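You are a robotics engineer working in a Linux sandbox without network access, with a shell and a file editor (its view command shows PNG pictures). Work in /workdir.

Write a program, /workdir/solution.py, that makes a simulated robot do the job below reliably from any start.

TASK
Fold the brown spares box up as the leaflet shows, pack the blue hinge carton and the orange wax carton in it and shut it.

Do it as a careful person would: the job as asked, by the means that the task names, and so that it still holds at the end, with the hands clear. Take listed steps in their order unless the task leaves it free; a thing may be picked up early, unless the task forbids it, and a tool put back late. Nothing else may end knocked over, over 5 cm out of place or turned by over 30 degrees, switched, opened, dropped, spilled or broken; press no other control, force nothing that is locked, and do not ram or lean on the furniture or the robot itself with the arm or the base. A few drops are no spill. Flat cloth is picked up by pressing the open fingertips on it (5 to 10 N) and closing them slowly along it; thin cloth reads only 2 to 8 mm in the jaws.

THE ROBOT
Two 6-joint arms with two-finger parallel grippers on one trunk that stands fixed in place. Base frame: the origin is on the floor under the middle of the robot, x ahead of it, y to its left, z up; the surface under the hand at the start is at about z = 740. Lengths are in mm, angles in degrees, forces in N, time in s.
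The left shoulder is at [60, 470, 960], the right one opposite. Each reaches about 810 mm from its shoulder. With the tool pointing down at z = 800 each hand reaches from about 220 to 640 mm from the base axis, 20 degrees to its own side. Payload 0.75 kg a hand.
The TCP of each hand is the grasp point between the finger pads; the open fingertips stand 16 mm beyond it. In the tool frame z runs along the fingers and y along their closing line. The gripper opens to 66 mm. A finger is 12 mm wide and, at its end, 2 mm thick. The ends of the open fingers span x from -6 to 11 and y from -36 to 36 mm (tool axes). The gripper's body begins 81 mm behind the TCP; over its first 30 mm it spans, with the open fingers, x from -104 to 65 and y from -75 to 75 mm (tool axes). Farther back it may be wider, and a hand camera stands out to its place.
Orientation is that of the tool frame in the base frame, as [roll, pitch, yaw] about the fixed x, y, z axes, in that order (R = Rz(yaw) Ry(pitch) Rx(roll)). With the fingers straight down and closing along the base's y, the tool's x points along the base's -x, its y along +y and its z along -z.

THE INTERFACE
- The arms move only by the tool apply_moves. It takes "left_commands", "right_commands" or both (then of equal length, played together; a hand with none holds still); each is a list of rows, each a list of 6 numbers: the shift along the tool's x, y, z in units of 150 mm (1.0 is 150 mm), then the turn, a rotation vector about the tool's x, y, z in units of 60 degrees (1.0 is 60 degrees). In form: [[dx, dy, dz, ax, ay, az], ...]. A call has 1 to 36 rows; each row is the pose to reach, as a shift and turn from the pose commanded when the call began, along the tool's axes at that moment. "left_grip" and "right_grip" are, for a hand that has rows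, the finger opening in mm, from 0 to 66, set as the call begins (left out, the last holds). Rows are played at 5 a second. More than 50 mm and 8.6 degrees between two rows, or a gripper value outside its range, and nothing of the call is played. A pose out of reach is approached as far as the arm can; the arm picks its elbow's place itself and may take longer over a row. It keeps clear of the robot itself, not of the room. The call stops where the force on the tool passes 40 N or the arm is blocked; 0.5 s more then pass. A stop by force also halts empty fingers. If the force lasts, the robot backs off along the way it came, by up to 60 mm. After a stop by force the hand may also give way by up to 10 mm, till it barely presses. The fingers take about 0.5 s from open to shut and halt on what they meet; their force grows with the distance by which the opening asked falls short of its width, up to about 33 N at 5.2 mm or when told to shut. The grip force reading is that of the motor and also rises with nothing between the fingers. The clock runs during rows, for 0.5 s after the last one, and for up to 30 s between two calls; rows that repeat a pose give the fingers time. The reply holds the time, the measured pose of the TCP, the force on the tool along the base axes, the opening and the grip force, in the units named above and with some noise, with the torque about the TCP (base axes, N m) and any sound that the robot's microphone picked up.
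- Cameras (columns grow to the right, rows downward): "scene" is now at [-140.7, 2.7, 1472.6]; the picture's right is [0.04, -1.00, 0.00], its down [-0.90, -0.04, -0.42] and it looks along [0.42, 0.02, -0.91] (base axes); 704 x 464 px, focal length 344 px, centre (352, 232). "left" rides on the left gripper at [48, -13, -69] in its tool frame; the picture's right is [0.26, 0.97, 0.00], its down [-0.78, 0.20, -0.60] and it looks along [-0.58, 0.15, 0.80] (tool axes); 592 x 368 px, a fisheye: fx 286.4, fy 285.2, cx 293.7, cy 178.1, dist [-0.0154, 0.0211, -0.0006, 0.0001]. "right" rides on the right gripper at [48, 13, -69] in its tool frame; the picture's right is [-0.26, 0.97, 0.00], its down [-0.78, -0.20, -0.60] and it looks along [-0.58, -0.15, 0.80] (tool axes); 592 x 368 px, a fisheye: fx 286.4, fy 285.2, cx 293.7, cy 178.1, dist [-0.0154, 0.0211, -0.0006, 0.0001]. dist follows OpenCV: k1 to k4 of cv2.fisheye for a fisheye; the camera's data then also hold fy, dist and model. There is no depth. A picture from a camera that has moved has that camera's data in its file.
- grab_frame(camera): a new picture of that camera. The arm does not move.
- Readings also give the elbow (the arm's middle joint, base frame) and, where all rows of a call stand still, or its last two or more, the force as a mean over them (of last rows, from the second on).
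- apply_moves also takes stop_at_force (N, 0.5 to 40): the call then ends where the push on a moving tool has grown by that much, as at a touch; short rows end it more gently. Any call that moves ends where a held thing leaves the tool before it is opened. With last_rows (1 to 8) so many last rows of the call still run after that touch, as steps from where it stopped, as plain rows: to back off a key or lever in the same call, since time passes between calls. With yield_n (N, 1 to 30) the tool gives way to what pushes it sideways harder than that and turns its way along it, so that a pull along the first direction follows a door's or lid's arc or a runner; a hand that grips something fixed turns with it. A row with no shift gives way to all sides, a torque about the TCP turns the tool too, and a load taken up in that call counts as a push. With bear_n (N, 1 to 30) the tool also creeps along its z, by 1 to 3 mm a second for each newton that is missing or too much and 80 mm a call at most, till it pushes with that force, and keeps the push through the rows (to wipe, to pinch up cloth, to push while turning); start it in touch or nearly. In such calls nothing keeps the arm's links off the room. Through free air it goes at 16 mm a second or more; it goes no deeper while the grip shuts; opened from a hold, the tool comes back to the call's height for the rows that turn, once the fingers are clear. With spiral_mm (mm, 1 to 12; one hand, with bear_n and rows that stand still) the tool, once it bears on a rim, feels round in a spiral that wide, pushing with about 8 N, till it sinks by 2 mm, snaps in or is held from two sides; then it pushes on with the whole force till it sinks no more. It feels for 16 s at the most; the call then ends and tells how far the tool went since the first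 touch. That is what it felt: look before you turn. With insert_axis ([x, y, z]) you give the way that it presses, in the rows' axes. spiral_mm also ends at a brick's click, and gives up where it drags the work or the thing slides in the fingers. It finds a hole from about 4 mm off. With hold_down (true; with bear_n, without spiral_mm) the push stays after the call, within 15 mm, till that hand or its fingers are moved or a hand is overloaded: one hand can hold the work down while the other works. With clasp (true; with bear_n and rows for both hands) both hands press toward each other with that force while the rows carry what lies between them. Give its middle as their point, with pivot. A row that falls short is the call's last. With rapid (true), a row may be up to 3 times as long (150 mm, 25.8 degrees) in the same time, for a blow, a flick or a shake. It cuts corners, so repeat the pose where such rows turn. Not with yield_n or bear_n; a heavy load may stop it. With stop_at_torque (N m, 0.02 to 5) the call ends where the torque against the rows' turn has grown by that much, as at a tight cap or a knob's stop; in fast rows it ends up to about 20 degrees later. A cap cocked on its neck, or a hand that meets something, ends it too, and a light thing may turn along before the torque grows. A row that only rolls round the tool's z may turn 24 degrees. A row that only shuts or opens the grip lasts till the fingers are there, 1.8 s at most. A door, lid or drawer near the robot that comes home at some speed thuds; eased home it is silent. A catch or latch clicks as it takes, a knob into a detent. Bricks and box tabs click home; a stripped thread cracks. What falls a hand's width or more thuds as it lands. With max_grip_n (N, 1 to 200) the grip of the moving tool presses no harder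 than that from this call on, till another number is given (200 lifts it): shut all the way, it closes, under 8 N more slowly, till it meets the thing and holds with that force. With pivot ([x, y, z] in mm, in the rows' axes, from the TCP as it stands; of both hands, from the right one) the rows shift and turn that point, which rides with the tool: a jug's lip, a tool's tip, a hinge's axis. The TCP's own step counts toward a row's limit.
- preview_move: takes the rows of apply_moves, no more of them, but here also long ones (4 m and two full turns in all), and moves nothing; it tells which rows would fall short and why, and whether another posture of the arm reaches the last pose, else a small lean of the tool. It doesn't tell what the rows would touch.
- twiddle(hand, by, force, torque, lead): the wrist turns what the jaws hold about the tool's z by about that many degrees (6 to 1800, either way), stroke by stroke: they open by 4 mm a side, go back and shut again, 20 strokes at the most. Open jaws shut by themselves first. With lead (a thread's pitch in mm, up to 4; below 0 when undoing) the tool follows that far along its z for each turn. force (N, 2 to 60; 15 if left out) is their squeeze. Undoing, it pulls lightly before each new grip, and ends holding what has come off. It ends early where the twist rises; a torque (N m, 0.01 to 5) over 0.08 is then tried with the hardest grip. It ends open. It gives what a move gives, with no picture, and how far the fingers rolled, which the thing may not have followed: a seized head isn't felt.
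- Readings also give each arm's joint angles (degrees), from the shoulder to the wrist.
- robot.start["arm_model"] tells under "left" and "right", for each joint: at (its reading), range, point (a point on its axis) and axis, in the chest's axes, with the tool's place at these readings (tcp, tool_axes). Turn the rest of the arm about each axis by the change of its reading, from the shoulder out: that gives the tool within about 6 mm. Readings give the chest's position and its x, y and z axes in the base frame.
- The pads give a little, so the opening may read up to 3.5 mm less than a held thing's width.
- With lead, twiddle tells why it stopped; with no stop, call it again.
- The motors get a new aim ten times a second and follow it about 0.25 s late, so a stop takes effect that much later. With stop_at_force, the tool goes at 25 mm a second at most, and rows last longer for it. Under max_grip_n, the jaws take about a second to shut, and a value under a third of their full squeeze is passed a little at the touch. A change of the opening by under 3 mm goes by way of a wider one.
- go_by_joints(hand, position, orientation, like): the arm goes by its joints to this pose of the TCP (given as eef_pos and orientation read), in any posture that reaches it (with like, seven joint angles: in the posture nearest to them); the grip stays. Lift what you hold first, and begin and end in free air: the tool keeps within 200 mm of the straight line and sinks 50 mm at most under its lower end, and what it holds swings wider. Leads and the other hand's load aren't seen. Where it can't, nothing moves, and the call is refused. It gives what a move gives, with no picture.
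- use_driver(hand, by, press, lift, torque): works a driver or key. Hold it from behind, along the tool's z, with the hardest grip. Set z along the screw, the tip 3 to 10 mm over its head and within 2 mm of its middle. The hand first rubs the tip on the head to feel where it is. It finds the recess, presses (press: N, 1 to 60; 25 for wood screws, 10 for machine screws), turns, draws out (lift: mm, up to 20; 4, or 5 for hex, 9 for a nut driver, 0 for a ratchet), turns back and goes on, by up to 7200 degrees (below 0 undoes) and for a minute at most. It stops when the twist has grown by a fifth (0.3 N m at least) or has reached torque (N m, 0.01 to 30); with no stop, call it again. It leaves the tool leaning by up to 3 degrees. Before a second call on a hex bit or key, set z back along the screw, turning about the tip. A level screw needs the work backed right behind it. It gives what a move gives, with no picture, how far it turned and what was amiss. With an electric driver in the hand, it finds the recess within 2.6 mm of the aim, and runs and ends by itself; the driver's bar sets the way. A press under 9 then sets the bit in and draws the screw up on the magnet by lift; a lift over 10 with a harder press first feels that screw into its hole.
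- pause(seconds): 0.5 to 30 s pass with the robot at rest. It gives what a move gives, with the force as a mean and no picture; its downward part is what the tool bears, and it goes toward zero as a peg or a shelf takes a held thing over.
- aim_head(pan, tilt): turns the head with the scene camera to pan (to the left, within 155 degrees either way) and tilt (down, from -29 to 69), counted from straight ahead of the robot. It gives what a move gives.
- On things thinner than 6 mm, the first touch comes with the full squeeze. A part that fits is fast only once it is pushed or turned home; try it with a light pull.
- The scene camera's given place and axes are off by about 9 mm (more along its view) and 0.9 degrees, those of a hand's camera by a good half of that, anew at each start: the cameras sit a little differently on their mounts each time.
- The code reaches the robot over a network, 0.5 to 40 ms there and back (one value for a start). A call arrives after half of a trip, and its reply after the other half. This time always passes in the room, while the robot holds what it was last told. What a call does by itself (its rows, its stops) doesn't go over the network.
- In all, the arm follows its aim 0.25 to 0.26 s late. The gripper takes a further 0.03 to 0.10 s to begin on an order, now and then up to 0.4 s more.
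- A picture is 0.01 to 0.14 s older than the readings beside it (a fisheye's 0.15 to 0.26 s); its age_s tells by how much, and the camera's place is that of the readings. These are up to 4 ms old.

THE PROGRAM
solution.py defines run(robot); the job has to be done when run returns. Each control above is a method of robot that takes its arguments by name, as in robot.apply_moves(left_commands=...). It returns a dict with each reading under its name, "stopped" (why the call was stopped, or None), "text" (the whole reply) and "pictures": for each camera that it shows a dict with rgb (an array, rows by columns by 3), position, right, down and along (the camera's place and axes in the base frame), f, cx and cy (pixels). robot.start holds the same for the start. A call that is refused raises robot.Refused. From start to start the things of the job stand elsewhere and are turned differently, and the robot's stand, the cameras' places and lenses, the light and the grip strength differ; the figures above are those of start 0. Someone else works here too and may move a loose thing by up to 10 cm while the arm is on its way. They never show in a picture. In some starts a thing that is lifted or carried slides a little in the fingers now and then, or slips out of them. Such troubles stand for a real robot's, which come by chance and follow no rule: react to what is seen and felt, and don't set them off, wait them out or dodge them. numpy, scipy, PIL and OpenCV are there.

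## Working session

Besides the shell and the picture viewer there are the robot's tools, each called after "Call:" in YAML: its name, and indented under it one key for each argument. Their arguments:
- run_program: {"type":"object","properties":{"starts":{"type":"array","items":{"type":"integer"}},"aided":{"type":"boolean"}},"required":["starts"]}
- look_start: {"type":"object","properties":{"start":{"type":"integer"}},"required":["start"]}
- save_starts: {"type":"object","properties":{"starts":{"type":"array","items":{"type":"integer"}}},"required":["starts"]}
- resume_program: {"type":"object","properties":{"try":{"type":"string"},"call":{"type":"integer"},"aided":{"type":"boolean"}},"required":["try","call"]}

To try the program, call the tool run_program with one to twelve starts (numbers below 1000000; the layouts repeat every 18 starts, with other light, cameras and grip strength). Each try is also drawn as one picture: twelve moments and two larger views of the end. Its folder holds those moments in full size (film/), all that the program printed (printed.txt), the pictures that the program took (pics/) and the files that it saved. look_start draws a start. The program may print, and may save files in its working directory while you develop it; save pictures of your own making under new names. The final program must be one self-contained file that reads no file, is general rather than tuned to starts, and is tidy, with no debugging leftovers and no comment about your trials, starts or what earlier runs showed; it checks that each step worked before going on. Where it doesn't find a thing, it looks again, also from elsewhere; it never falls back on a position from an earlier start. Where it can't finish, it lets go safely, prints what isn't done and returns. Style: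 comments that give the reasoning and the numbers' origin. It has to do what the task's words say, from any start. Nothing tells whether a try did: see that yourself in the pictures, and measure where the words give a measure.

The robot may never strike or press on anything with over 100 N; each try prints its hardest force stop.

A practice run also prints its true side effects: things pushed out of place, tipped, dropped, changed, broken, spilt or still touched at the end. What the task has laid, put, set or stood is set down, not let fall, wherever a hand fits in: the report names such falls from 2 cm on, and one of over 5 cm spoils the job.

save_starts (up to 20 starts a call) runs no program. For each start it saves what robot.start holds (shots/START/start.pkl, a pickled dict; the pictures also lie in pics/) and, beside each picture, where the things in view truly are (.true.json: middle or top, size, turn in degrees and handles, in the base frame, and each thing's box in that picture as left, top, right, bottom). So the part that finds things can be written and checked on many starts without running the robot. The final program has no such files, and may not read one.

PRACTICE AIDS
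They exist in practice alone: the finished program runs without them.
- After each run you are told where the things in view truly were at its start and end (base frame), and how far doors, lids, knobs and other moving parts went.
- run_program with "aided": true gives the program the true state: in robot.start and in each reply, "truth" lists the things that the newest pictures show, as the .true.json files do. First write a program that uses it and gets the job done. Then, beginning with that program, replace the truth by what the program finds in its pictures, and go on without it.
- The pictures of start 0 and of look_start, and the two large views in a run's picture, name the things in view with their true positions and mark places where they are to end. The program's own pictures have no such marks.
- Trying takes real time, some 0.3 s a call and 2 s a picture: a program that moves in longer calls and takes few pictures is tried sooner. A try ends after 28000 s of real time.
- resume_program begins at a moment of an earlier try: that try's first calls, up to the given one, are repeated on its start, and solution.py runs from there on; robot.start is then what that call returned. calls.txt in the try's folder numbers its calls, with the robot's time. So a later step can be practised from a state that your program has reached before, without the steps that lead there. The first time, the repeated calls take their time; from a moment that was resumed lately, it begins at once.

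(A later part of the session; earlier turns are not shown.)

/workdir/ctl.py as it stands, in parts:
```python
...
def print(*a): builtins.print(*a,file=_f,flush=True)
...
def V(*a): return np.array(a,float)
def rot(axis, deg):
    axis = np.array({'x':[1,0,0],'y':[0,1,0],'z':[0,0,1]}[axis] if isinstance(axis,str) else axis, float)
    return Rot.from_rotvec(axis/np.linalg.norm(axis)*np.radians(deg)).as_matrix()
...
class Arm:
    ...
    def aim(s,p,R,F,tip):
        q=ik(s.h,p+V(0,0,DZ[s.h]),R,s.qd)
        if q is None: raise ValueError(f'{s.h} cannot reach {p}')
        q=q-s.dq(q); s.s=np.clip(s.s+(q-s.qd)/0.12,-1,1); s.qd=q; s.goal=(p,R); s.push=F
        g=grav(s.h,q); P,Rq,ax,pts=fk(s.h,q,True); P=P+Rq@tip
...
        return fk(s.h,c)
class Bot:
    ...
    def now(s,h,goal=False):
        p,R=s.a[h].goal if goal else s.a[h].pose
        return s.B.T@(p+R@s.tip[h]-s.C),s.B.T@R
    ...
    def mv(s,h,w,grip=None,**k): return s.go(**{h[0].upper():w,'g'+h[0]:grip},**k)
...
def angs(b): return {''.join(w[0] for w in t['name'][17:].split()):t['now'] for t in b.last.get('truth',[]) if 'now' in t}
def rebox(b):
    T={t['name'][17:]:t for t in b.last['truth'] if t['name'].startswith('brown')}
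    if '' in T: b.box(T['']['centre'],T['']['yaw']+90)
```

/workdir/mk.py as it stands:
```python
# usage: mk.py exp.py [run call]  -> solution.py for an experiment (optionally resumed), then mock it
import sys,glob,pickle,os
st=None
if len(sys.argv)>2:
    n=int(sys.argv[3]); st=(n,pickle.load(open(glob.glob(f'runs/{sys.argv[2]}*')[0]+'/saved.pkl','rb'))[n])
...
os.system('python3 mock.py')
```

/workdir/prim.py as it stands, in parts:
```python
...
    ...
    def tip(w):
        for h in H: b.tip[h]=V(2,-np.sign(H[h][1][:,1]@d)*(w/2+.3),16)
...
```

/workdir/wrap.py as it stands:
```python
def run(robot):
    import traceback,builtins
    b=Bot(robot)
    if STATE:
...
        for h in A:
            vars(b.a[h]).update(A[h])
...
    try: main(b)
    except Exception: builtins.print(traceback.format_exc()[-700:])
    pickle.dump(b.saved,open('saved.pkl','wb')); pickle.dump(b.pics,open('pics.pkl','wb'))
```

```bash
cd /workdir && cat > e5.py <<'E'
def main(b):
    h='right'; d=V(1,0,0); ax=np.cross(d,UP); R0=aim(90,90); sg=np.sign(R0[:,1]@d)
    for tilt,G,N in ((-2.6,8,15),(-2.6,14,22),(-3.4,14,22),(-2.6,20,26),(-3.4,20,26)):
        rebox(b); P=V(61.5,-119,3); F=-UP*N; b.tip[h]=V(2,-sg*33.3,16)
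        b.mv(h,[(P+UP*12,rot(ax,-1.5)@R0)]*2+[(P+UP*3,),(P,),(None,None,F)],66,tag=None)
        b.tip[h]=V(2,-sg*31,16)
        b.mv(h,[(P,None,F)]*3+[(P,rot(ax,tilt)@R0,F)]*2,46,max_grip_n=G,tag=f'pinch {tilt} {G} {N}')
        o=[]
        for t in (1,4,7,10,13,18):
            r=b.mv(h,(P,rot(ax,t)@R0,F),tag=None)
            o.append('%.1f/%.1f w%.1f G%.0f tq%.2f'%(np.degrees(np.arcsin(sg*b.now(h)[1][2,1])),angs(b).get('bw',-9),b.a[h].w,r[h+'_finger_force'],b.B.T@np.array(r[h+'_torque'])@ax))
            if r['stopped'] or r[h+'_finger_force']<2: break
        else:
            print('   ',*o,sep=' | '); b.mv(h,(P,rot(ax,48)@R0,F),tag='rock'); return
        print('   ',*o,sep=' | ')
        b.mv(h,(P+UP*12,R0),tag=None)
E
python3 mk.py e5.py 019 8 | tail -1
```

```text
mock ok 3 calls 0 pics 5 s
```

Call:
resume_program:
  try: "019_start3"
  call: 8
  aided: true

```text
start 3: the program ran to its end; ended at 19 s after 7 calls; force stops 0; side effects: spares box right side is still touched; picture: runs/022_start3/film.png
truly, at the start (base frame, mm): brown spares box middle [304.0, 30.0, 741.0], turned -93.0 degrees; blue hinge carton middle [433.0, 365.0, 749.0], turned 136.0 degrees; brown spares box inside top [308.0, 30.0, 743.0], turned -93.0 degrees; orange wax carton middle [458.0, -264.0, 749.0], turned 51.0 degrees; brown spares box left wall top middle [314.0, 205.0, 741.0], turned to 0.0 degrees (shut 90.0, open 0.0); brown spares box left outer wall middle [312.0, 170.0, 741.0], turned to 0.0 degrees (shut 90.0, open 0.0); brown spares box left back ear middle [408.0, 159.0, 741.0], turned to 0.0 degrees (shut 90.0, open 0.0); brown spares box left inner wall middle [316.0, 239.0, 741.0], turned to 0.0 degrees (shut 90.0, open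 0.0); brown spares box right outer wall middle [296.0, -110.0, 741.0], turned to 0.0 degrees (shut 90.0, open 0.0); brown spares box right back ear middle [392.0, -110.0, 741.0], turned to 0.0 degrees (shut 90.0, open 0.0); brown spares box right wall top middle [294.0, -144.0, 741.0], turned to 0.0 degrees (shut 90.0, open 0.0); brown spares box right inner wall middle [292.0, -179.0, 741.0], turned to 0.0 degrees (shut 90.0, open 0.0); brown spares box right front ear middle [199.0, -99.0, 741.0], turned to -0.0 degrees (shut 90.0, open 0.0); brown spares box left front ear middle [215.0, 170.0, 741.0], turned to -0.0 degrees (shut 90.0, open 0.0); brown spares box left lid wing middle [507.0, 139.0, 741.0], turned to 0.0 degrees (shut 90.0, open 0.0); brown spares box back wall middle [402.0, 24.0, 741.0], turned to -0.0 degrees (shut 90.0, open 0.0)
truly, at the end (base frame, mm): brown spares box middle [316.0, -6.0, 742.0], turned -89.0 degrees; blue hinge carton middle [433.0, 365.0, 749.0], turned 136.0 degrees; brown spares box inside top [320.0, -6.0, 743.0], turned -89.0 degrees; orange wax carton middle [458.0, -264.0, 749.0], turned 51.0 degrees; brown spares box right back ear middle [415.0, -139.0, 742.0], turned to 1.0 degrees (shut 90.0, open 0.0); brown spares box right outer wall middle [318.0, -146.0, 741.0], turned to 0.0 degrees (shut 90.0, open 0.0); brown spares box right wall top middle [318.0, -180.0, 742.0], turned to 0.4 degrees (shut 90.0, open 0.0); brown spares box left outer wall middle [314.0, 134.0, 742.0], turned to -0.1 degrees (shut 90.0, open 0.0); brown spares box left back ear middle [410.0, 131.0, 742.0], turned to 0.0 degrees (shut 90.0, open 0.0); brown spares box right lid wing middle [514.0, -123.0, 742.0], turned to 0.6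 degrees (shut 90.0, open 0.0); brown spares box back wall middle [414.0, -4.0, 742.0], turned to 0.1 degrees (shut 90.0, open 0.0); brown spares box left wall top middle [313.0, 169.0, 742.0], turned to 0.3 degrees (shut 90.0, open 0.0); brown spares box right inner wall middle [319.0, -215.0, 742.0], turned to 0.0 degrees (shut 90.0, open 0.0); brown spares box left inner wall middle [312.0, 204.0, 742.0], turned to -0.1 degrees (shut 90.0, open 0.0); brown spares box lid middle [510.0, -3.0, 742.0], turned to -0.1 degrees (shut 90.0, open 0.0); brown spares box left front ear middle [217.0, 128.0, 742.0], turned to 0.1 degrees (shut 90.0, open 0.0)
truly, parts that move: brown spares box left wall top turns from 90 (shut) to 0 (open) degrees: 0 at the start, 0 to 0.4 on the way, 0.3 at the end; brown spares box left outer wall turns from 90 (shut) to 0 (open) degrees: 0 at the start, -0.1 to 0 on the way, -0.1 at the end; brown spares box left back ear turns from 90 (shut) to 0 (open) degrees: 0 at the start, 0 to 0.1 on the way, 0 at the end; brown spares box left inner wall turns from 90 (shut) to 0 (open) degrees: 0 at the start, -0.1 to 0 on the way, -0.1 at the end; brown spares box right outer wall turns from 90 (shut) to 0 (open) degrees: 0 at the start, 0 to 0 on the way, 0 at the end; brown spares box right back ear turns from 90 (shut) to 0 (open) degrees: 0 at the start, 0 to 8 on the way, 1 at the end; brown spares box right wall top turns from 90 (shut) to 0 (open) degrees: 0 at the start, 0 to 0.4 on the way, 0.4 at the end; brown spares box right inner wall turns from 90 (shut) to 0 (open) degrees: 0 at the start, 0 to 0 on the way, 0 at the end
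Traceback (most recent call last):
  File "solution.py", line 330, in run
    try: main(b)
         ~~~~^^^
  File "solution.py", line 319, in main
    print('   ',*o,sep=' | ')
    ~~~~~^^^^^^^^^^^^^^^^^^^^
TypeError: print() got an unexpected keyword argument 'sep'
```

```bash
cd /workdir && cat runs/022*/log.txt | cut -c1-250
```

```text
#10 pinch -2.6 8 15 R [  63.4 -118.3    2.8] e[ 1.9  0.7 -0.2] F[-6 -4 20] w63.8 box 315,-5,742 y1 t0 
```

```bash
cd /workdir && ls && cat ctl.py && cat prim.py && cat e5.py && cat mk.py && cat wrap.py
```

```text
calib.pkl
calib_fit.py
ctl.py
e1.py
e2.py
e3.py
e4.py
e5.py
flat.py
kin.py
lib0.py
mk.py
mock.py
model.py
mont.py
pics
plan.py
prim.py
runs
shots
solution.py
start0
t.py
tab.py
v
vis0.py
wrap.py
import numpy as np, os, cv2, time, pickle, builtins
from scipy.spatial.transform import Rotation as Rot
np.set_printoptions(precision=1, suppress=True, linewidth=200)
_f=open('log.txt','w')
def print(*a): builtins.print(*a,file=_f,flush=True)
DOWN = np.array([[-1.,0,0],[0,1,0],[0,0,-1]])
def V(*a): return np.array(a,float)
def rot(axis, deg):
    axis = np.array({'x':[1,0,0],'y':[0,1,0],'z':[0,0,1]}[axis] if isinstance(axis,str) else axis, float)
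    return Rot.from_rotvec(axis/np.linalg.norm(axis)*np.radians(deg)).as_matrix()
def rpy(o): return Rot.from_euler('xyz', o, degrees=True).as_matrix()
def frame(z, x=None, y=None):
    z=np.array(z,float); z/=np.linalg.norm(z)
    if x is not None:
        x=np.array(x,float); x-=z*(x@z); x/=np.linalg.norm(x); y=np.cross(z,x)
    else:
        y=np.array(y,float); y-=z*(y@z); y/=np.linalg.norm(y); x=np.cross(y,z)
    return np.array([x,y,z]).T
def sd(a): return np.sin(np.radians(a))
def cd(a): return np.cos(np.radians(a))
def tr(r):
    T={t['name']:t for t in r.get('truth',[])}
    o=''
    if 'brown spares box' in T:
        b=T['brown spares box']; o+="box %d,%d,%d y%d t%d "%(*b['centre'],b['yaw']+90,b['tilt'])
    for n in sorted(T):
        if 'now' in T[n] and abs(T[n]['now'])>1.5: o+=''.join(w[0] for w in n[17:].split())+f"={T[n]['now']:.0f} "
    return o
TIP=V(2,0,16)
CAL={'left':([-1.13,-0.99,0.41,3.26,-0.6,1.05],[0,0.03,0.15,0.7,0,0]),'right':([1.43,0.77,-0.5,-4.78,0.5,-0.92],[0,-0.04,0,-0.71,0.2,0])}
DZ={'left':1.8,'right':-0.6}
KJ=V(1.3,4.2,4,0.95,1.0,0.25)
class Arm:
    def __init__(s,h,r):
        s.h=h; s.off,s.flex=map(np.array,CAL[h]); s.bias=np.zeros(6); s.read(r); s.sync(); s.grip=None
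    def read(s,r):
        h=s.h; s.raw=np.array(r[h+'_eef_pos'],float),rpy(r[h+'_orientation']); q=jq(r,h); q2=ik(h,*s.raw,q)
        s.q=(q+q2)/2 if q2 is not None and np.abs(q-q2).max()<0.6 else q
        s.pose=fk(h,s.q+s.dq(s.q)); s.pose[0][2]-=DZ[h]; s.F=np.array(r[h+'_ft_force']); s.w=r[h+'_grip_width']
    def sync(s): s.cmd=s.raw; s.qd=s.q.copy(); s.goal=s.pose; s.s=np.zeros(6); s.push=np.zeros(3)
    def dq(s,q): return s.off+s.flex*grav(s.h,q)
    def aim(s,p,R,F,tip):
        q=ik(s.h,p+V(0,0,DZ[s.h]),R,s.qd)
        if q is None: raise ValueError(f'{s.h} cannot reach {p}')
        q=q-s.dq(q); s.s=np.clip(s.s+(q-s.qd)/0.12,-1,1); s.qd=q; s.goal=(p,R); s.push=F
        g=grav(s.h,q); P,Rq,ax,pts=fk(s.h,q,True); P=P+Rq@tip
        c=q+s.bias-V(0,.132,.118,.75,.4,0)*g+s.s*V(.16,0.1*abs(g[1]),.4,.2,.22,.15)+np.cross(ax,(P-pts)/1000)@F/KJ
        return fk(s.h,c)
class Bot:
    def __init__(s,robot):
        s.r=robot; s.last=robot.start; s.a={h:Arm(h,robot.start) for h in SIDE}; s.tip={h:TIP for h in SIDE}; s.box()
    def box(s,C=None,yaw=None):
        if C is None:
            T={t['name']:t for t in s.last['truth']}['brown spares box']; C=T['centre']; yaw=T['yaw']+90
        s.C=V(C[0],C[1],740); s.B=rot('z',yaw)
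    def now(s,h,goal=False):
        p,R=s.a[h].goal if goal else s.a[h].pose
        return s.B.T@(p+R@s.tip[h]-s.C),s.B.T@R
    def path(s,h,ways,step):
        p,R=s.now(h,True); F=s.B.T@s.a[h].push; o=[]
        for w in ways:
            p2=p if w[0] is None else np.array(w[0],float); R2=w[1] if len(w)>1 and w[1] is not None else R; F2=np.array(w[2],float) if len(w)>2 else np.zeros(3)
            rv=Rot.from_matrix(R.T@R2).as_rotvec(); n=max(1,int(np.ceil(max(np.linalg.norm(p2-p)/step,np.degrees(np.linalg.norm(rv))/6.5))))
            for t in np.arange(1,n+1)/n:
                Rt=s.B@R@Rot.from_rotvec(rv*t).as_matrix(); o.append((s.C+s.B@(p+(p2-p)*t)-Rt@s.tip[h],Rt,s.B@(F+(F2-F)*t)))
            p,R,F=p2,R2,F2
        return o
    def go(s,L=None,R=None,gl=None,gr=None,step=30,tag='',**kw):
        P={h:s.path(h,w if isinstance(w,list) else [w],step) for h,w in (('left',L),('right',R)) if w is not None}
        G={'left':gl,'right':gr}
        for h in SIDE:
            if G[h] is not None and h not in P: P[h]=[(*s.a[h].goal,s.a[h].push)]
        return s.play(P,G,tag,**kw)
    ang={}
    def play(s,P,G={},tag='',ang={},**kw):
        s.ang={**s.ang,**ang}; MOCK=type(s.r).__name__=='Mock'
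        if MOCK: s.r.set(s.ang,s.C,s.B)
        n=max(map(len,P.values())); C={h:[s.a[h].aim(*p[min(i,len(p)-1)],s.tip[h]) for i in range(n)] for h,p in P.items()}
        rows=[]; prev={h:s.a[h].cmd for h in P}
        for i in range(n):
            rv={h:Rot.from_matrix(prev[h][1].T@C[h][i][1]).as_rotvec() for h in P}
            m=int(np.ceil(max(max(np.linalg.norm(C[h][i][0]-prev[h][0])/49,np.degrees(np.linalg.norm(rv[h]))/8.4,.1) for h in P)))
            rows+=[{h:(prev[h][0]+(C[h][i][0]-prev[h][0])*t,prev[h][1]@Rot.from_rotvec(rv[h]*t).as_matrix()) for h in P} for t in np.arange(1,m+1)/m]; prev=rows[-1]
        for i in range(0,len(rows),20):
            args=dict(kw)
            for h in P:
                p0,R0=s.a[h].cmd
                args[h+'_commands']=[[float(v) for v in np.r_[R0.T@(w[h][0]-p0)/150,np.degrees(Rot.from_matrix(R0.T@w[h][1]).as_rotvec())/60]] for w in rows[i:i+20]]
                if G.get(h) is not None and i==0: args[h+'_grip']=float(G[h])
                s.a[h].cmd=rows[i:i+20][-1][h]
            s.last=s.r.apply_moves(**args); s.n+=1
            for h in SIDE: s.a[h].read(s.last)
            for k in s.last:
                if not k.startswith(('left_','right_','left joints','right joints','chest','head','stop')) and k not in ('stopped','text','t','truth','pictures'): print('   NOTE',k,s.last[k]); assert 'reach' not in k
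            if s.last['stopped']:
                print('STOP',s.last['stopped'][:80])
                for h in P: s.a[h].sync()
                break
        if tag is not None:
            print(f'#{s.n} {tag}',*[f"{h[0].upper()} {s.now(h)[0]} e{s.now(h)[0]-s.now(h,True)[0]} F{(s.B.T@s.a[h].F).round().astype(int)} w{s.a[h].w:.1f}" for h in P],tr(s.last))
        if MOCK:
            o=clear(s.ang,{h:(*s.now(h,True),s.tip[h],s.a[h].w) for h in SIDE},s.C[0],B=s.B)
            if o or os.environ.get('Q'): builtins.print(f'#{s.n} {tag}',*[h[0]+str(s.a[h].qd.round().astype(int).tolist()) for h in P],*o,sep=' | ')
        s.saved[s.n]=pickle.dumps(({h:vars(s.a[h]) for h in SIDE},s.tip,s.C,s.B,s.ang))
        return s.last
    n=0; saved={}
    def mv(s,h,w,grip=None,**k): return s.go(**{h[0].upper():w,'g'+h[0]:grip},**k)
    def jt(s,h,w,grip=None,flip=False,tag=None):
        a=s.a[h]; R=s.B@w[1]; p=s.C+s.B@np.array(w[0],float)-R@s.tip[h]; q=ik(h,p,R)
        if flip: q=(q*[1,1,1,1,-1,1]+[0,0,0,180,0,180]+180)%360-180
        if q[4]*a.qd[4]>0 and min(abs(q[4]),abs(a.qd[4]))>15: return s.joint(**{h[0].upper():w,'g'+h[0]:grip},flip=flip,tag=tag)
        a.qd=q-a.dq(q)-np.sign(q-a.qd); pc,Rc=a.aim(p,R,np.zeros(3),s.tip[h]); a.cmd=pc,Rc
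        s.last=s.r.go_by_joints(hand=h,position=pc.tolist(),orientation=Rot.from_matrix(Rc).as_euler('xyz',degrees=True).tolist(),like=np.insert(a.qd,2,0).tolist()); s.n+=1
        a.read(s.last); print(f'#{s.n} byjoints',a.q-a.qd,s.last['stopped'])
        if grip is not None and abs(grip-a.w)>2: s.mv(h,w,grip,tag=tag)
    def wait(s,t): s.last=s.r.pause(seconds=t); s.n+=1; s.saved[s.n]=s.saved.get(s.n-1); print(f'#{s.n} wait',tr(s.last))
    def joint(s,L=None,R=None,gl=None,gr=None,tag=None,flip=False,**k):
        P={}
        for h,w in (('left',L),('right',R)):
            if w is None: continue
            a=s.a[h]; Rw=s.B@w[1]; q0=a.qd+a.dq(a.qd); q1=ik(h,s.C+s.B@np.array(w[0],float)-Rw@s.tip[h],Rw)
            if flip: q1=(q1*[1,1,1,1,-1,1]+[0,0,0,180,0,180]+180)%360-180
            n=int(np.ceil(np.abs((q1-q0)*[2,2,1.5,1,1,1]).max()/6+.01)); P[h]=[(*fk(h,q0+(q1-q0)*t),np.zeros(3)) for t in np.arange(1,n+1)/n]
        return s.play(P,{'left':gl,'right':gr},tag,**k)
    def absolute(s,h,p,R):
        a=s.a[h]; s.last=s.r.go_by_joints(hand=h,position=[float(v) for v in p],orientation=[float(v) for v in Rot.from_matrix(R).as_euler('xyz',degrees=True)]); s.n+=1
        a.read(s.last); a.sync(); a.cmd=(np.array(p,float),R); print('abs',h,a.raw[0]-p,ik(h,*a.cmd,a.q)-a.q,s.last['stopped'],s.last['t'])
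    def trim(s,h,n=1):
        a=s.a[h]
        for i in range(n):
            e=a.qd-a.q; big=abs(e)>0.1; a.bias=a.bias+np.clip(e,-.4,.4)*(big&(e*a.s>0)); a.s=np.where(big,np.sign(e),a.s); s.play({h:[(*a.goal,a.push)]},tag='trim')
    def pic(s,*cs):
        for c in cs:
            r=s.r.grab_frame(camera=c); s.n+=1; print(f'#{s.n} PIC',c,tr(r)); s.saved[s.n]=s.saved.get(s.n-1)
            s.pics.append((c,r['pictures'][c],{h:(s.a[h].q,s.a[h].w) for h in SIDE},r.get('truth')))
        return r
    pics=[]
    def head(s,pan,tilt): s.r.aim_head(pan=pan,tilt=tilt); s.n+=1; s.saved[s.n]=s.saved.get(s.n-1)
def angs(b): return {''.join(w[0] for w in t['name'][17:].split()):t['now'] for t in b.last.get('truth',[]) if 'now' in t}
def rebox(b):
    T={t['name'][17:]:t for t in b.last['truth'] if t['name'].startswith('brown')}
    if '' in T: b.box(T['']['centre'],T['']['yaw']+90)
UP=V(0,0,1); ZC=3; OTHER={'left':'right','right':'left'}
def press(b,h,p,R,F=14,w=66,flip=False):
    """both open fingertips on the card at p"""
    b.tip[h]=V(7.5 if R[2,0]<-.1 else -3.3 if R[2,0]>.1 else 2,0,16); p=V(*p,ZC)
    b.jt(h,(p+UP*70,R),w,flip)
    b.mv(h,[(p+UP*12,),(p+UP*4,),(p,),(None,None,-UP*F)],tag='press')
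def lift(b,h,d=80,grip=None,**k): b.mv(h,(b.now(h,True)[0]+UP*d,),grip,**k)
def drag(b,C,yaw,F=8,u=40,v=130):
    P={'left':V(u,v,ZC),'right':V(u,-v,ZC)}; R={h:aim(-SIDE[h]*50,88) for h in SIDE}
    for h in SIDE: b.tip[h]=V(2,0,16)
    b.joint(*[(P[h]+UP*70,R[h]) for h in SIDE],gl=0,gr=0)
    b.go(*[[(P[h]+UP*12,),(P[h]+UP*4,),(P[h],),(None,None,-UP*F)] for h in SIDE],tag='press')
    b.box(C,yaw); W=[]
    for h in SIDE:
        p=b.now(h,True)[0]; d=(P[h]-p)/np.linalg.norm(P[h]-p); W.append([(p+d*5,None,(.8*d-UP)*F),(P[h],R[h],(.8*d-UP)*F)])
    b.go(*W,step=15,tag='drag')
    b.go(*[[(b.now(h)[0],None,-UP*5),(b.now(h)[0]+UP*80,)] for h in SIDE],tag='off'); rebox(b)
def crank(b,name,H,d,L,a=55,press=15,G=14,stay=False):
    """H: {hand:(hinge point,tool frame)}"""
    ax=np.cross(d,UP); F=-UP*press; P={h:V(*H[h][0],ZC)+d*min(L+4-66.6,-1) for h in H}
    def tip(w):
        for h in H: b.tip[h]=V(2,-np.sign(H[h][1][:,1]@d)*(w/2+.3),16)
    def go(f,w=None,**k): b.go(**{h[0].upper():f(P[h],lambda t:rot(ax,t)@H[h][1]) for h in H},**{'g'+h[0]:w for h in H},**k); print('     grip',*[b.last[h+'_finger_force'] for h in H])
    tip(66); b.joint(**{h[0].upper():(P[h]+UP*60,rot(ax,-1.6)@H[h][1]) for h in H},**{'g'+h[0]:66 for h in H})
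    go(lambda P,R:[(P+UP*12,),(P+UP*4,),(P,),(None,None,F)],tag='down')
    tip(L); go(lambda P,R:[(P,None,F)]*4,L-13,max_grip_n=G,tag='pinch')
    go(lambda P,R:(P,R(a),F),tag='rock',ang={name:a})
    if stay: return
    tip(66); go(lambda P,R:[(P,None,-UP*4)]*2+[(P+UP*2,R(-2))],66,tag='back',ang={name:a/2-4})
def arc(a,c,d=12): return np.linspace(a,c,int(abs(c-a)/d)+2)[1:]
def begin(b):
    b.head(0,55)
    b.absolute('left',V(350,330,950),DOWN); b.absolute('right',V(350,-300,950),DOWN)
    b.pic('scene')
def front(b):
    h='right'; R0=aim(-90,90); d=V(-1,0,0); sg=np.sign(R0[:,1]@d); v=-70
    crank(b,h,'fw',(-66.5,v),d,62.5,R0,48)
    press(b,'left',(45,90),aim(-90,77,180))
    b.tip[h]=V(2,sg*33.3,16)
    def at(t):
        if t<=90: return (V(-66.5-62.5*cd(t)-1.5+3*cd(t),v,3+62.5*sd(t)-22),)
        return (V(-66.5-40*cd(t)-1.5*sd(t),v,3+40*sd(t)-1.5*cd(t)),)
    t=20
    for a in (45,70,90,120,150,165):
        b.mv(h,[at(x) for x in arc(t,a)],tag=f'fw {a}',ang={'fw':a}); t=a
    b.wait(3)
    b.mv(h,[at(x) for x in arc(t,80,20)]+[(V(-85,v,110),)],tag='free',ang={'fw':90})

def back(b):
    def fork(t,v=85,r=108):
        el=np.interp(t,[45,90,150],[10,10,25]); roll=np.interp(t,[45,90,150],[20,0,-25])
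        return (on({'bw':t},'l',66.5+r,v,-1.5),rot('x',el)@rot('y',roll)@aim(np.interp(t,[100,150],[-90,-105]),0))
    crank(b,'bw',{h:((66.5,125*s),aim(-90*s,83)) for h,s in SIDE.items()},V(1,0,0),58.8,48,stay=True)
    p,R=b.now('left',True); b.mv('left',[(p,),(p,),(p-R[:,2]*10,),(p+V(-30,70,60),)],64,tag='leave')
    b.tip['left']=V(2,33.3,16)
    p,R=fork(45,200); b.jt('left',(p+V(8,0,20),R),66,True); b.mv('left',(p+V(8,-15,-8),R))
    p,R=fork(45); b.mv('left',(p+V(8,0,-8),R),tag='fork')
    b.mv('left',fork(47),tag='fork')
    p,R=b.now('right',True); b.mv('right',[(p,),(p,),(p-R[:,2]*10,),(p+V(-30,-60,40),)],64,tag='leave')
    press(b,'right',(-15,-195),aim(90,47),flip=True)
    t=47
    for a in (70,90,120,140,152):
        b.mv('left',[fork(x) for x in arc(t,a)],tag=f'bw {a}',ang={'bw':a}); t=a
    b.pic('scene'); b.wait(6)
    b.mv('left',[fork(x) for x in arc(t,110)],tag='110',ang={'bw':110})
    b.mv('left',[fork(x) for x in arc(110,75)],tag='75',ang={'bw':90})
    b.mv('left',fork(75,190),tag='free')
def main(b):
    h='right'; d=V(1,0,0); ax=np.cross(d,UP); R0=aim(90,90); sg=np.sign(R0[:,1]@d)
    for tilt,G,N in ((-2.6,8,15),(-2.6,14,22),(-3.4,14,22),(-2.6,20,26),(-3.4,20,26)):
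        rebox(b); P=V(61.5,-119,3); F=-UP*N; b.tip[h]=V(2,-sg*33.3,16)
        b.mv(h,[(P+UP*12,rot(ax,-1.5)@R0)]*2+[(P+UP*3,),(P,),(None,None,F)],66,tag=None)
        b.tip[h]=V(2,-sg*31,16)
        b.mv(h,[(P,None,F)]*3+[(P,rot(ax,tilt)@R0,F)]*2,46,max_grip_n=G,tag=f'pinch {tilt} {G} {N}')
        o=[]
        for t in (1,4,7,10,13,18):
            r=b.mv(h,(P,rot(ax,t)@R0,F),tag=None)
            o.append('%.1f/%.1f w%.1f G%.0f tq%.2f'%(np.degrees(np.arcsin(sg*b.now(h)[1][2,1])),angs(b).get('bw',-9),b.a[h].w,r[h+'_finger_force'],b.B.T@np.array(r[h+'_torque'])@ax))
            if r['stopped'] or r[h+'_finger_force']<2: break
        else:
            print('   ',*o,sep=' | '); b.mv(h,(P,rot(ax,48)@R0,F),tag='rock'); return
        print('   ',*o,sep=' | ')
        b.mv(h,(P+UP*12,R0),tag=None)
# usage: mk.py exp.py [run call]  -> solution.py for an experiment (optionally resumed), then mock it
import sys,glob,pickle,os
st=None
if len(sys.argv)>2:
    n=int(sys.argv[3]); st=(n,pickle.load(open(glob.glob(f'runs/{sys.argv[2]}*')[0]+'/saved.pkl','rb'))[n])
open('solution.py','w').write(open('ctl.py').read()+open('kin.py').read()+open('model.py').read()+open('prim.py').read()+open(sys.argv[1]).read()+f'STATE={st!r}\n'+open('wrap.py').read())
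os.system('python3 mock.py')
def run(robot):
    import traceback,builtins
    b=Bot(robot)
    if STATE:
        b.n=STATE[0]; A,b.tip,b.C,b.B,b.ang=pickle.loads(STATE[1])
        for h in A:
            vars(b.a[h]).update(A[h])
            if type(robot).__name__=='Mock': robot.c[h]=A[h]['cmd']; robot.q[h]=A[h]['q']; robot.st[h+'_grip_width']=A[h]['w']; robot.set(b.ang,b.C,b.B); b.last=robot.st
    try: main(b)
    except Exception: builtins.print(traceback.format_exc()[-700:])
    pickle.dump(b.saved,open('saved.pkl','wb')); pickle.dump(b.pics,open('pics.pkl','wb'))
```

```bash
cd /workdir && cat model.py && cat kin.py && cat mock.py && cat plan.py && cat mont.py
```

```text
def _rect(u0,u1,v0,v1): return [(u0,v0),(u1,v0),(u1,v1),(u0,v1)]
def _sym(p): return p+[(u,-v) for u,v in p[::-1]]
PAN={'base':(None,(0,0),(1,0),_rect(-66.5,66.5,-108.3,108.3)),
 'fw':('base',(-66.5,0),(-1,0),_rect(-129,-66.5,-105,105)),
 'bw':('base',(66.5,0),(1,0),_rect(66.5,129.8,-105,105)),
 'l':('bw',(129.8,0),(1,0),_rect(129.8,259,-97.6,97.6)),
 'tf':('l',(259,0),(1,0),_sym([(259,94),(292,94),(308,87),(315,70)]))}
for _k,_s in (('l',1),('r',-1)):
    _m=lambda p,f=1:[(u*f,v*_s) for u,v in p]
    _ear=[(69,105),(70,164),(74,168),(111,168),(123.5,143),(126.5,105)]
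    PAN[_k+'fe']=('fw',(0,105*_s),(0,_s),_m(_ear,-1)); PAN[_k+'be']=('bw',(0,105*_s),(0,_s),_m(_ear))
    PAN[_k+'ow']=('base',(0,108.3*_s),(0,_s),_m(_rect(-66.5,66.5,108.3,171.3)))
    PAN[_k+'wt']=(_k+'ow',(0,171.3*_s),(0,_s),_m(_rect(-63,63,171.3,178.1)))
    PAN[_k+'iw']=(_k+'wt',(0,178.1*_s),(0,_s),_m([(-63,178.1),(63,178.1),(60,239.7),(-60,239.7)]))
    PAN[_k+'lw']=('l',(0,97.6*_s),(0,_s),_m([(130,97.6),(134,112),(147,127),(168,142),(190,152),(233,152),(251,97.6)]))
def place(ang):
    T={}
    for n,(par,h,d,poly) in PAN.items():
        if par is None: T[n]=(np.eye(3),np.zeros(3)); continue
        R=rot([d[1],-d[0],0],ang.get(n,0)); c=V(*h,1.5); R0,t0=T[par]; T[n]=(R0@R,R0@(c-R@c)+t0)
    return T
def on(ang,n,u,v,w=0): R,t=place(ang)[n]; return R@V(u,v,1.5+w)+t
def _boxpts(x,y,z,d=8):
    g=[np.linspace(a,b,int(abs(b-a)/d)+2) for a,b in (x,y,z)]; P=np.stack(np.meshgrid(*g),-1).reshape(-1,3)
    return P[np.isin(P[:,0],x)|np.isin(P[:,1],y)|np.isin(P[:,2],z)]
def hand(w,h):
    o={}
    for s,n in ((1,'f+'),(-1,'f-')):
        P=[]
        for d in list(np.arange(0,75,2.))+[80,88,96]:
            xs=np.linspace(-3.3-d*.335,7.5+d*.305,9) if d<76 else np.linspace(-19,21,9)
            P+=[(x,s*(w/2+y),16-d) for x in xs for y in np.linspace(min(d*.11,10),min(1.8+d*.44,28),4)]
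        o[n]=np.array(P)
    o['rail']=_boxpts((-30,30),(-76,76),(-112,-80)); o['cam']=_boxpts((30,72),(-13*SIDE[h]-12,-13*SIDE[h]+12),(-101,-69))
    o['d405']=np.r_[_boxpts((-118,-59),(-21,21),(-150,-99)),_boxpts((-60,22),(-25,25),(-145,-112))]
    o['wrist']=_boxpts((-25,25),(-35,35),(-230,-140))
    return o
def pdist(P,T,poly):
    Q=(P-T[1])@T[0]-[0,0,1.5]; A=np.array(poly,float); B=np.roll(A,-1,0); D=B-A; E=Q[:,None,:2]-A
    t=np.clip((E*D).sum(-1)/(D*D).sum(-1),0,1); d=np.linalg.norm(E-t[...,None]*D,axis=-1).min(1)
    c=D[:,0]*E[...,1]-D[:,1]*E[...,0]; d[(c>0).all(1)|(c<0).all(1)]=0
    return np.hypot(d,Q[:,2])-1.5
def clear(ang,hands,cx=None,lim=8,B=np.eye(3)):
    """hands: {h:(tip point,R,tip,w)} in box frame; lists what is nearer than lim"""
    from scipy.spatial import cKDTree
    T=place(ang); o=[]; W={}
    for h,(p,R,tip,w) in hands.items():
        W[h]={n:(P-tip)@R.T+p for n,P in hand(w,h).items()}
        for n,P in W[h].items():
            far=np.linalg.norm(P-p,axis=1)>14
            for k in PAN:
                d=pdist(P[far],T[k],PAN[k][3]); i=d.argmin()
                if d[i]<(-1.3 if n[0]=='f' else lim): o.append(f'{h[0]}.{n}-{k} {d[i]:.0f}'+(f'@{np.linalg.norm(P[far][i]-p):.0f}' if n[0]=='f' else ''))
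            if P[far,2].min()<(0 if n[0]=='f' else lim): o.append(f'{h[0]}.{n}-table {P[:,2].min():.0f}')
            if cx:
                d=np.hypot(np.maximum(P@B[0]+cx-176,0),np.maximum(abs(P[:,2]-72)-23,0)).min()
                if d<15: o.append(f'{h[0]}.{n}-chest {d:.0f}')
    if len(W)==2:
        d=min((cKDTree(A).query(B)[0].min(),a,b) for a,A in W['left'].items() for b,B in W['right'].items())
        if d[0]<35: o.append(f'HANDS {d[0]:.0f} {d[1]} {d[2]}')
    return o
def aim(az,el,roll=0):
    """tool pointing along azimuth az (0=+u, 90=+v), el below the horizontal; roll 0 = camera mount on top"""
    return rot('z',az)@rot('y',el)@TOOL@rot('z',roll)
SIDE={'left':1,'right':-1}
def _rx(a): c,s=np.cos(a),np.sin(a); return np.array([[1,0,0],[0,c,-s],[0,s,c]])
def _ry(a): c,s=np.cos(a),np.sin(a); return np.array([[c,0,s],[0,1,0],[-s,0,c]])
def _rz(a): c,s=np.cos(a),np.sin(a); return np.array([[c,-s,0],[s,c,0],[0,0,1]])
TOOL=np.array([[0,0,1.],[0,1,0],[-1,0,0]])
def fk(h,q,full=False):
    s=SIDE[h]; a=np.radians(q)
    p0=np.array([60.,470*s,960]); R0=_rz(-s*a[0]); R1=R0@_ry(a[1])
    p1=p0+R1@[60,0,300]; R2=R1@_ry(a[2]-np.pi/2)
    p2=p1+R2@[300,0,0]; R3=R2@_rx(-s*a[3]); R4=R3@_ry(a[4]); R5=R4@_rx(-s*a[5])
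    p=p2+R4@[199.8,0,0]
    if full:
        ax=np.array([[0,0,-s],R0[:,1],R0[:,1],-s*R2[:,0],R3[:,1],-s*R4[:,0]]); pts=np.array([p0,p0,p1,p2,p2,p2])
        return p,R5@TOOL,ax,pts
    return p,R5@TOOL
def ik(h,p,R,near=None):
    s=SIDE[h]; w=p-199.8*R[:,2]-[60,470*s,960]
    yaw=np.arctan2(w[1],w[0]); r=np.hypot(w[0],w[1]); d=np.hypot(r,w[2]); L=np.hypot(60,300)
    if d>L+300: return None
    el=np.arctan2(w[2],r); up=el+np.arccos((L*L+d*d-9e4)/(2*L*d)); fore=el-np.arccos((9e4+d*d-L*L)/(600*d))
    q2=np.pi/2-up-np.arctan2(60,300); q3=np.pi/2-fore-q2
    M=(_rz(yaw)@_ry(-fore)).T@R@TOOL.T
    b=np.arccos(np.clip(M[0,0],-1,1)); a=np.arctan2(M[1,0],-M[2,0]); c=np.arctan2(M[0,1],M[0,2])
    sols=[np.degrees([-s*yaw,q2,q3,-s*a,b,-s*c]),np.degrees([-s*yaw,q2,q3,-s*a+np.pi,-b,-s*c+np.pi])]
    sols=[(x+180)%360-180 for x in sols]
    return sols[0] if near is None else min(sols,key=lambda x:np.abs(x-near).sum())
def jq(r,h): return np.delete(np.array(r[h+'_joint angles'],float),2)
def grav(h,q):
    p,R,ax,pts=fk(h,q,True)
    ms=[(0.8,pts[1]+0.7*(pts[2]-pts[1]),1),(0.85,pts[2]+0.6*(pts[3]-pts[2]),2),(0.9,pts[3]+0.45*(p-pts[3]),4)]
    return np.array([sum(m*np.cross((c-pts[j])/1000,[0,0,-9.81])@ax[j] for m,c,k in ms if k>=j) for j in range(6)])
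"""Kinematic stand-in for the robot: catches typos, row limits and reach before a real try."""
import sys,os,pickle,json,runpy,numpy as np
from scipy.spatial.transform import Rotation as Rot
exec(open('/workdir/kin.py').read())
class Mock:
    class Refused(Exception): pass
    def __init__(s,n):
        s.start=pickle.load(open(f'/workdir/shots/{n}/start.pkl','rb'))
        s.start['truth']=json.load(open(f'/workdir/shots/{n}/pics/000_scene.true.json'))['things']
        s.start['truth']+=[{'name':'brown spares box '+' '.join(n),'now':0} for n in 'fw l tf rlw'.split()]
        for t in s.start['truth']:
            if 'now' in t: t['now']=float(os.environ.get('ANG',40))
        s.st=dict(s.start); s.n=0; s.pics=0
        s.c={h:(np.array(s.st[h+'_eef_pos']),Rot.from_euler('xyz',s.st[h+'_orientation'],degrees=True).as_matrix()) for h in SIDE}
        s.q={h:jq(s.st,h) for h in SIDE}
    def set(s,ang,C,B):
        s.start['truth']=s.st['truth']=[t for t in s.start['truth'] if 'carton' in t['name']]+[{'name':'brown spares box','centre':list(C),'yaw':np.degrees(np.arctan2(B[1,0],B[0,0]))-90,'tilt':0}]+[{'name':'brown spares box '+' '.join(n),'now':ang.get(n,0)} for n in 'fw bw l tf'.split()+[a+c for a in 'lr' for c in 'fe be ow wt iw lw'.split()]]
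    def apply_moves(s,**k):
        s.n+=1; s.st=dict(s.st)
        for h in SIDE:
            rows=k.get(h+'_commands')
            if rows is None: continue
            json.dumps(k); assert 1<=len(rows)<=36
            p0,R0=s.c[h]; warn=None
            for r in rows:
                assert len(r)==6
                p=p0+R0@np.array(r[:3])*150; R=R0@Rot.from_rotvec(np.radians(60)*np.array(r[3:])).as_matrix()
                assert np.linalg.norm(p-s.c[h][0])<=50 and np.degrees(Rot.from_matrix(R@s.c[h][1].T).magnitude())<=8.6,(h,s.n)
                s.c[h]=p,R; q=ik(h,p,R,s.q[h])
                if q is None or q[2]<12: warn=f'reach {p.round()}'
                else:
                    if q[1]>70 or q[2]>178 or q[4]>126 or q[4]<-105 or abs(q[3])>175 or abs(q[5])>175: warn=f'limit {q.round()}'
                    if np.abs(q-s.q[h]).max()>25: warn=f'jump {s.q[h].round()} {q.round()}'
                    s.q[h]=q
            if warn: print('MOCK call',s.n,h,warn)
            s.st[h+'_eef_pos']=list(p); s.st[h+'_orientation']=list(Rot.from_matrix(R).as_euler('xyz',degrees=True))
            s.st[h+'_joint angles']=[round(float(x),1) for x in np.insert(s.q[h],2,0)]
            if h+'_grip' in k: s.st[h+'_grip_width']=k[h+'_grip']
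        s.st['t']+=0.5+0.2*len(k.get('left_commands') or k['right_commands'])
        return s.st
    def go_by_joints(s,hand,position,orientation,like=None):
        s.c[hand]=np.array(position),Rot.from_euler('xyz',orientation,degrees=True).as_matrix(); s.q[hand]=ik(hand,*s.c[hand],None if like is None else np.delete(like,2))
        return s.apply_moves(**{hand+'_commands':[[0]*6]})
    def grab_frame(s,camera): s.n+=1; s.pics+=1; return {'pictures':{camera:s.start['pictures'][camera]},'truth':s.start['truth']}
    def aim_head(s,pan,tilt): s.n+=1; return s.st
    def pause(s,seconds): s.n+=1; return s.st
    def preview_move(s,**k): return {'text':''}
if __name__=='__main__':
    m=Mock(int(sys.argv[1]) if len(sys.argv)>1 else 3); os.makedirs('/tmp/mock',exist_ok=True); os.chdir('/tmp/mock')
    runpy.run_path('/workdir/solution.py')['run'](m); print('mock ok',m.n,'calls',m.pics,'pics',round(m.st['t']),'s')
import os; os.makedirs('/tmp/mock',exist_ok=True); os.chdir('/tmp/mock')
for f in ('ctl','kin','model'): exec(open(f'/workdir/{f}.py').read())
print=builtins.print
def chk(tag,ang,hands,C=(310,0),yaw=0):
    o=''
    for h,(p,R,tip,w) in hands.items():
        B=rot('z',yaw); q=ik(h,V(*C,740)+B@(p-R@tip),B@R); o+=f' {h[0]}{None if q is None else q.round().astype(int).tolist()}'
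    print(tag,o,*clear(ang,hands,C[0],B=rot('z',yaw)),sep=' | ')
import sys,cv2,glob,numpy as np
# usage: mont.py run scale cols [from to]
run=glob.glob(f'runs/{sys.argv[1]}*')[0]; sc=float(sys.argv[2]); cols=int(sys.argv[3])
fs=sorted(f for f in glob.glob(run+'/pics/*.png') if '/000_' not in f)
if len(sys.argv)>4: fs=eval('fs['+sys.argv[4]+']') if ':' in sys.argv[4] else [fs[int(i)] for i in sys.argv[4].split(',')]
ims=[]
for f in fs:
    im=cv2.imread(f)
    if 'scene' in f: im=cv2.resize(im[130:314,204:500],(592,368),interpolation=cv2.INTER_CUBIC)
    else: im=im[::-1,::-1]
    im=(255*(im/255)**0.8).astype('uint8')
    im=cv2.resize(im,None,fx=sc,fy=sc,interpolation=cv2.INTER_CUBIC if sc>1 else cv2.INTER_AREA)
    cv2.putText(im,f.split('/')[-1][:-4],(3,14),0,0.5,(0,255,255),1); ims.append(im)
while len(ims)%cols: ims.append(0*ims[0])
cv2.imwrite('v/a.png',np.vstack([np.hstack(ims[i:i+cols]) for i in range(0,len(ims),cols)]))
```

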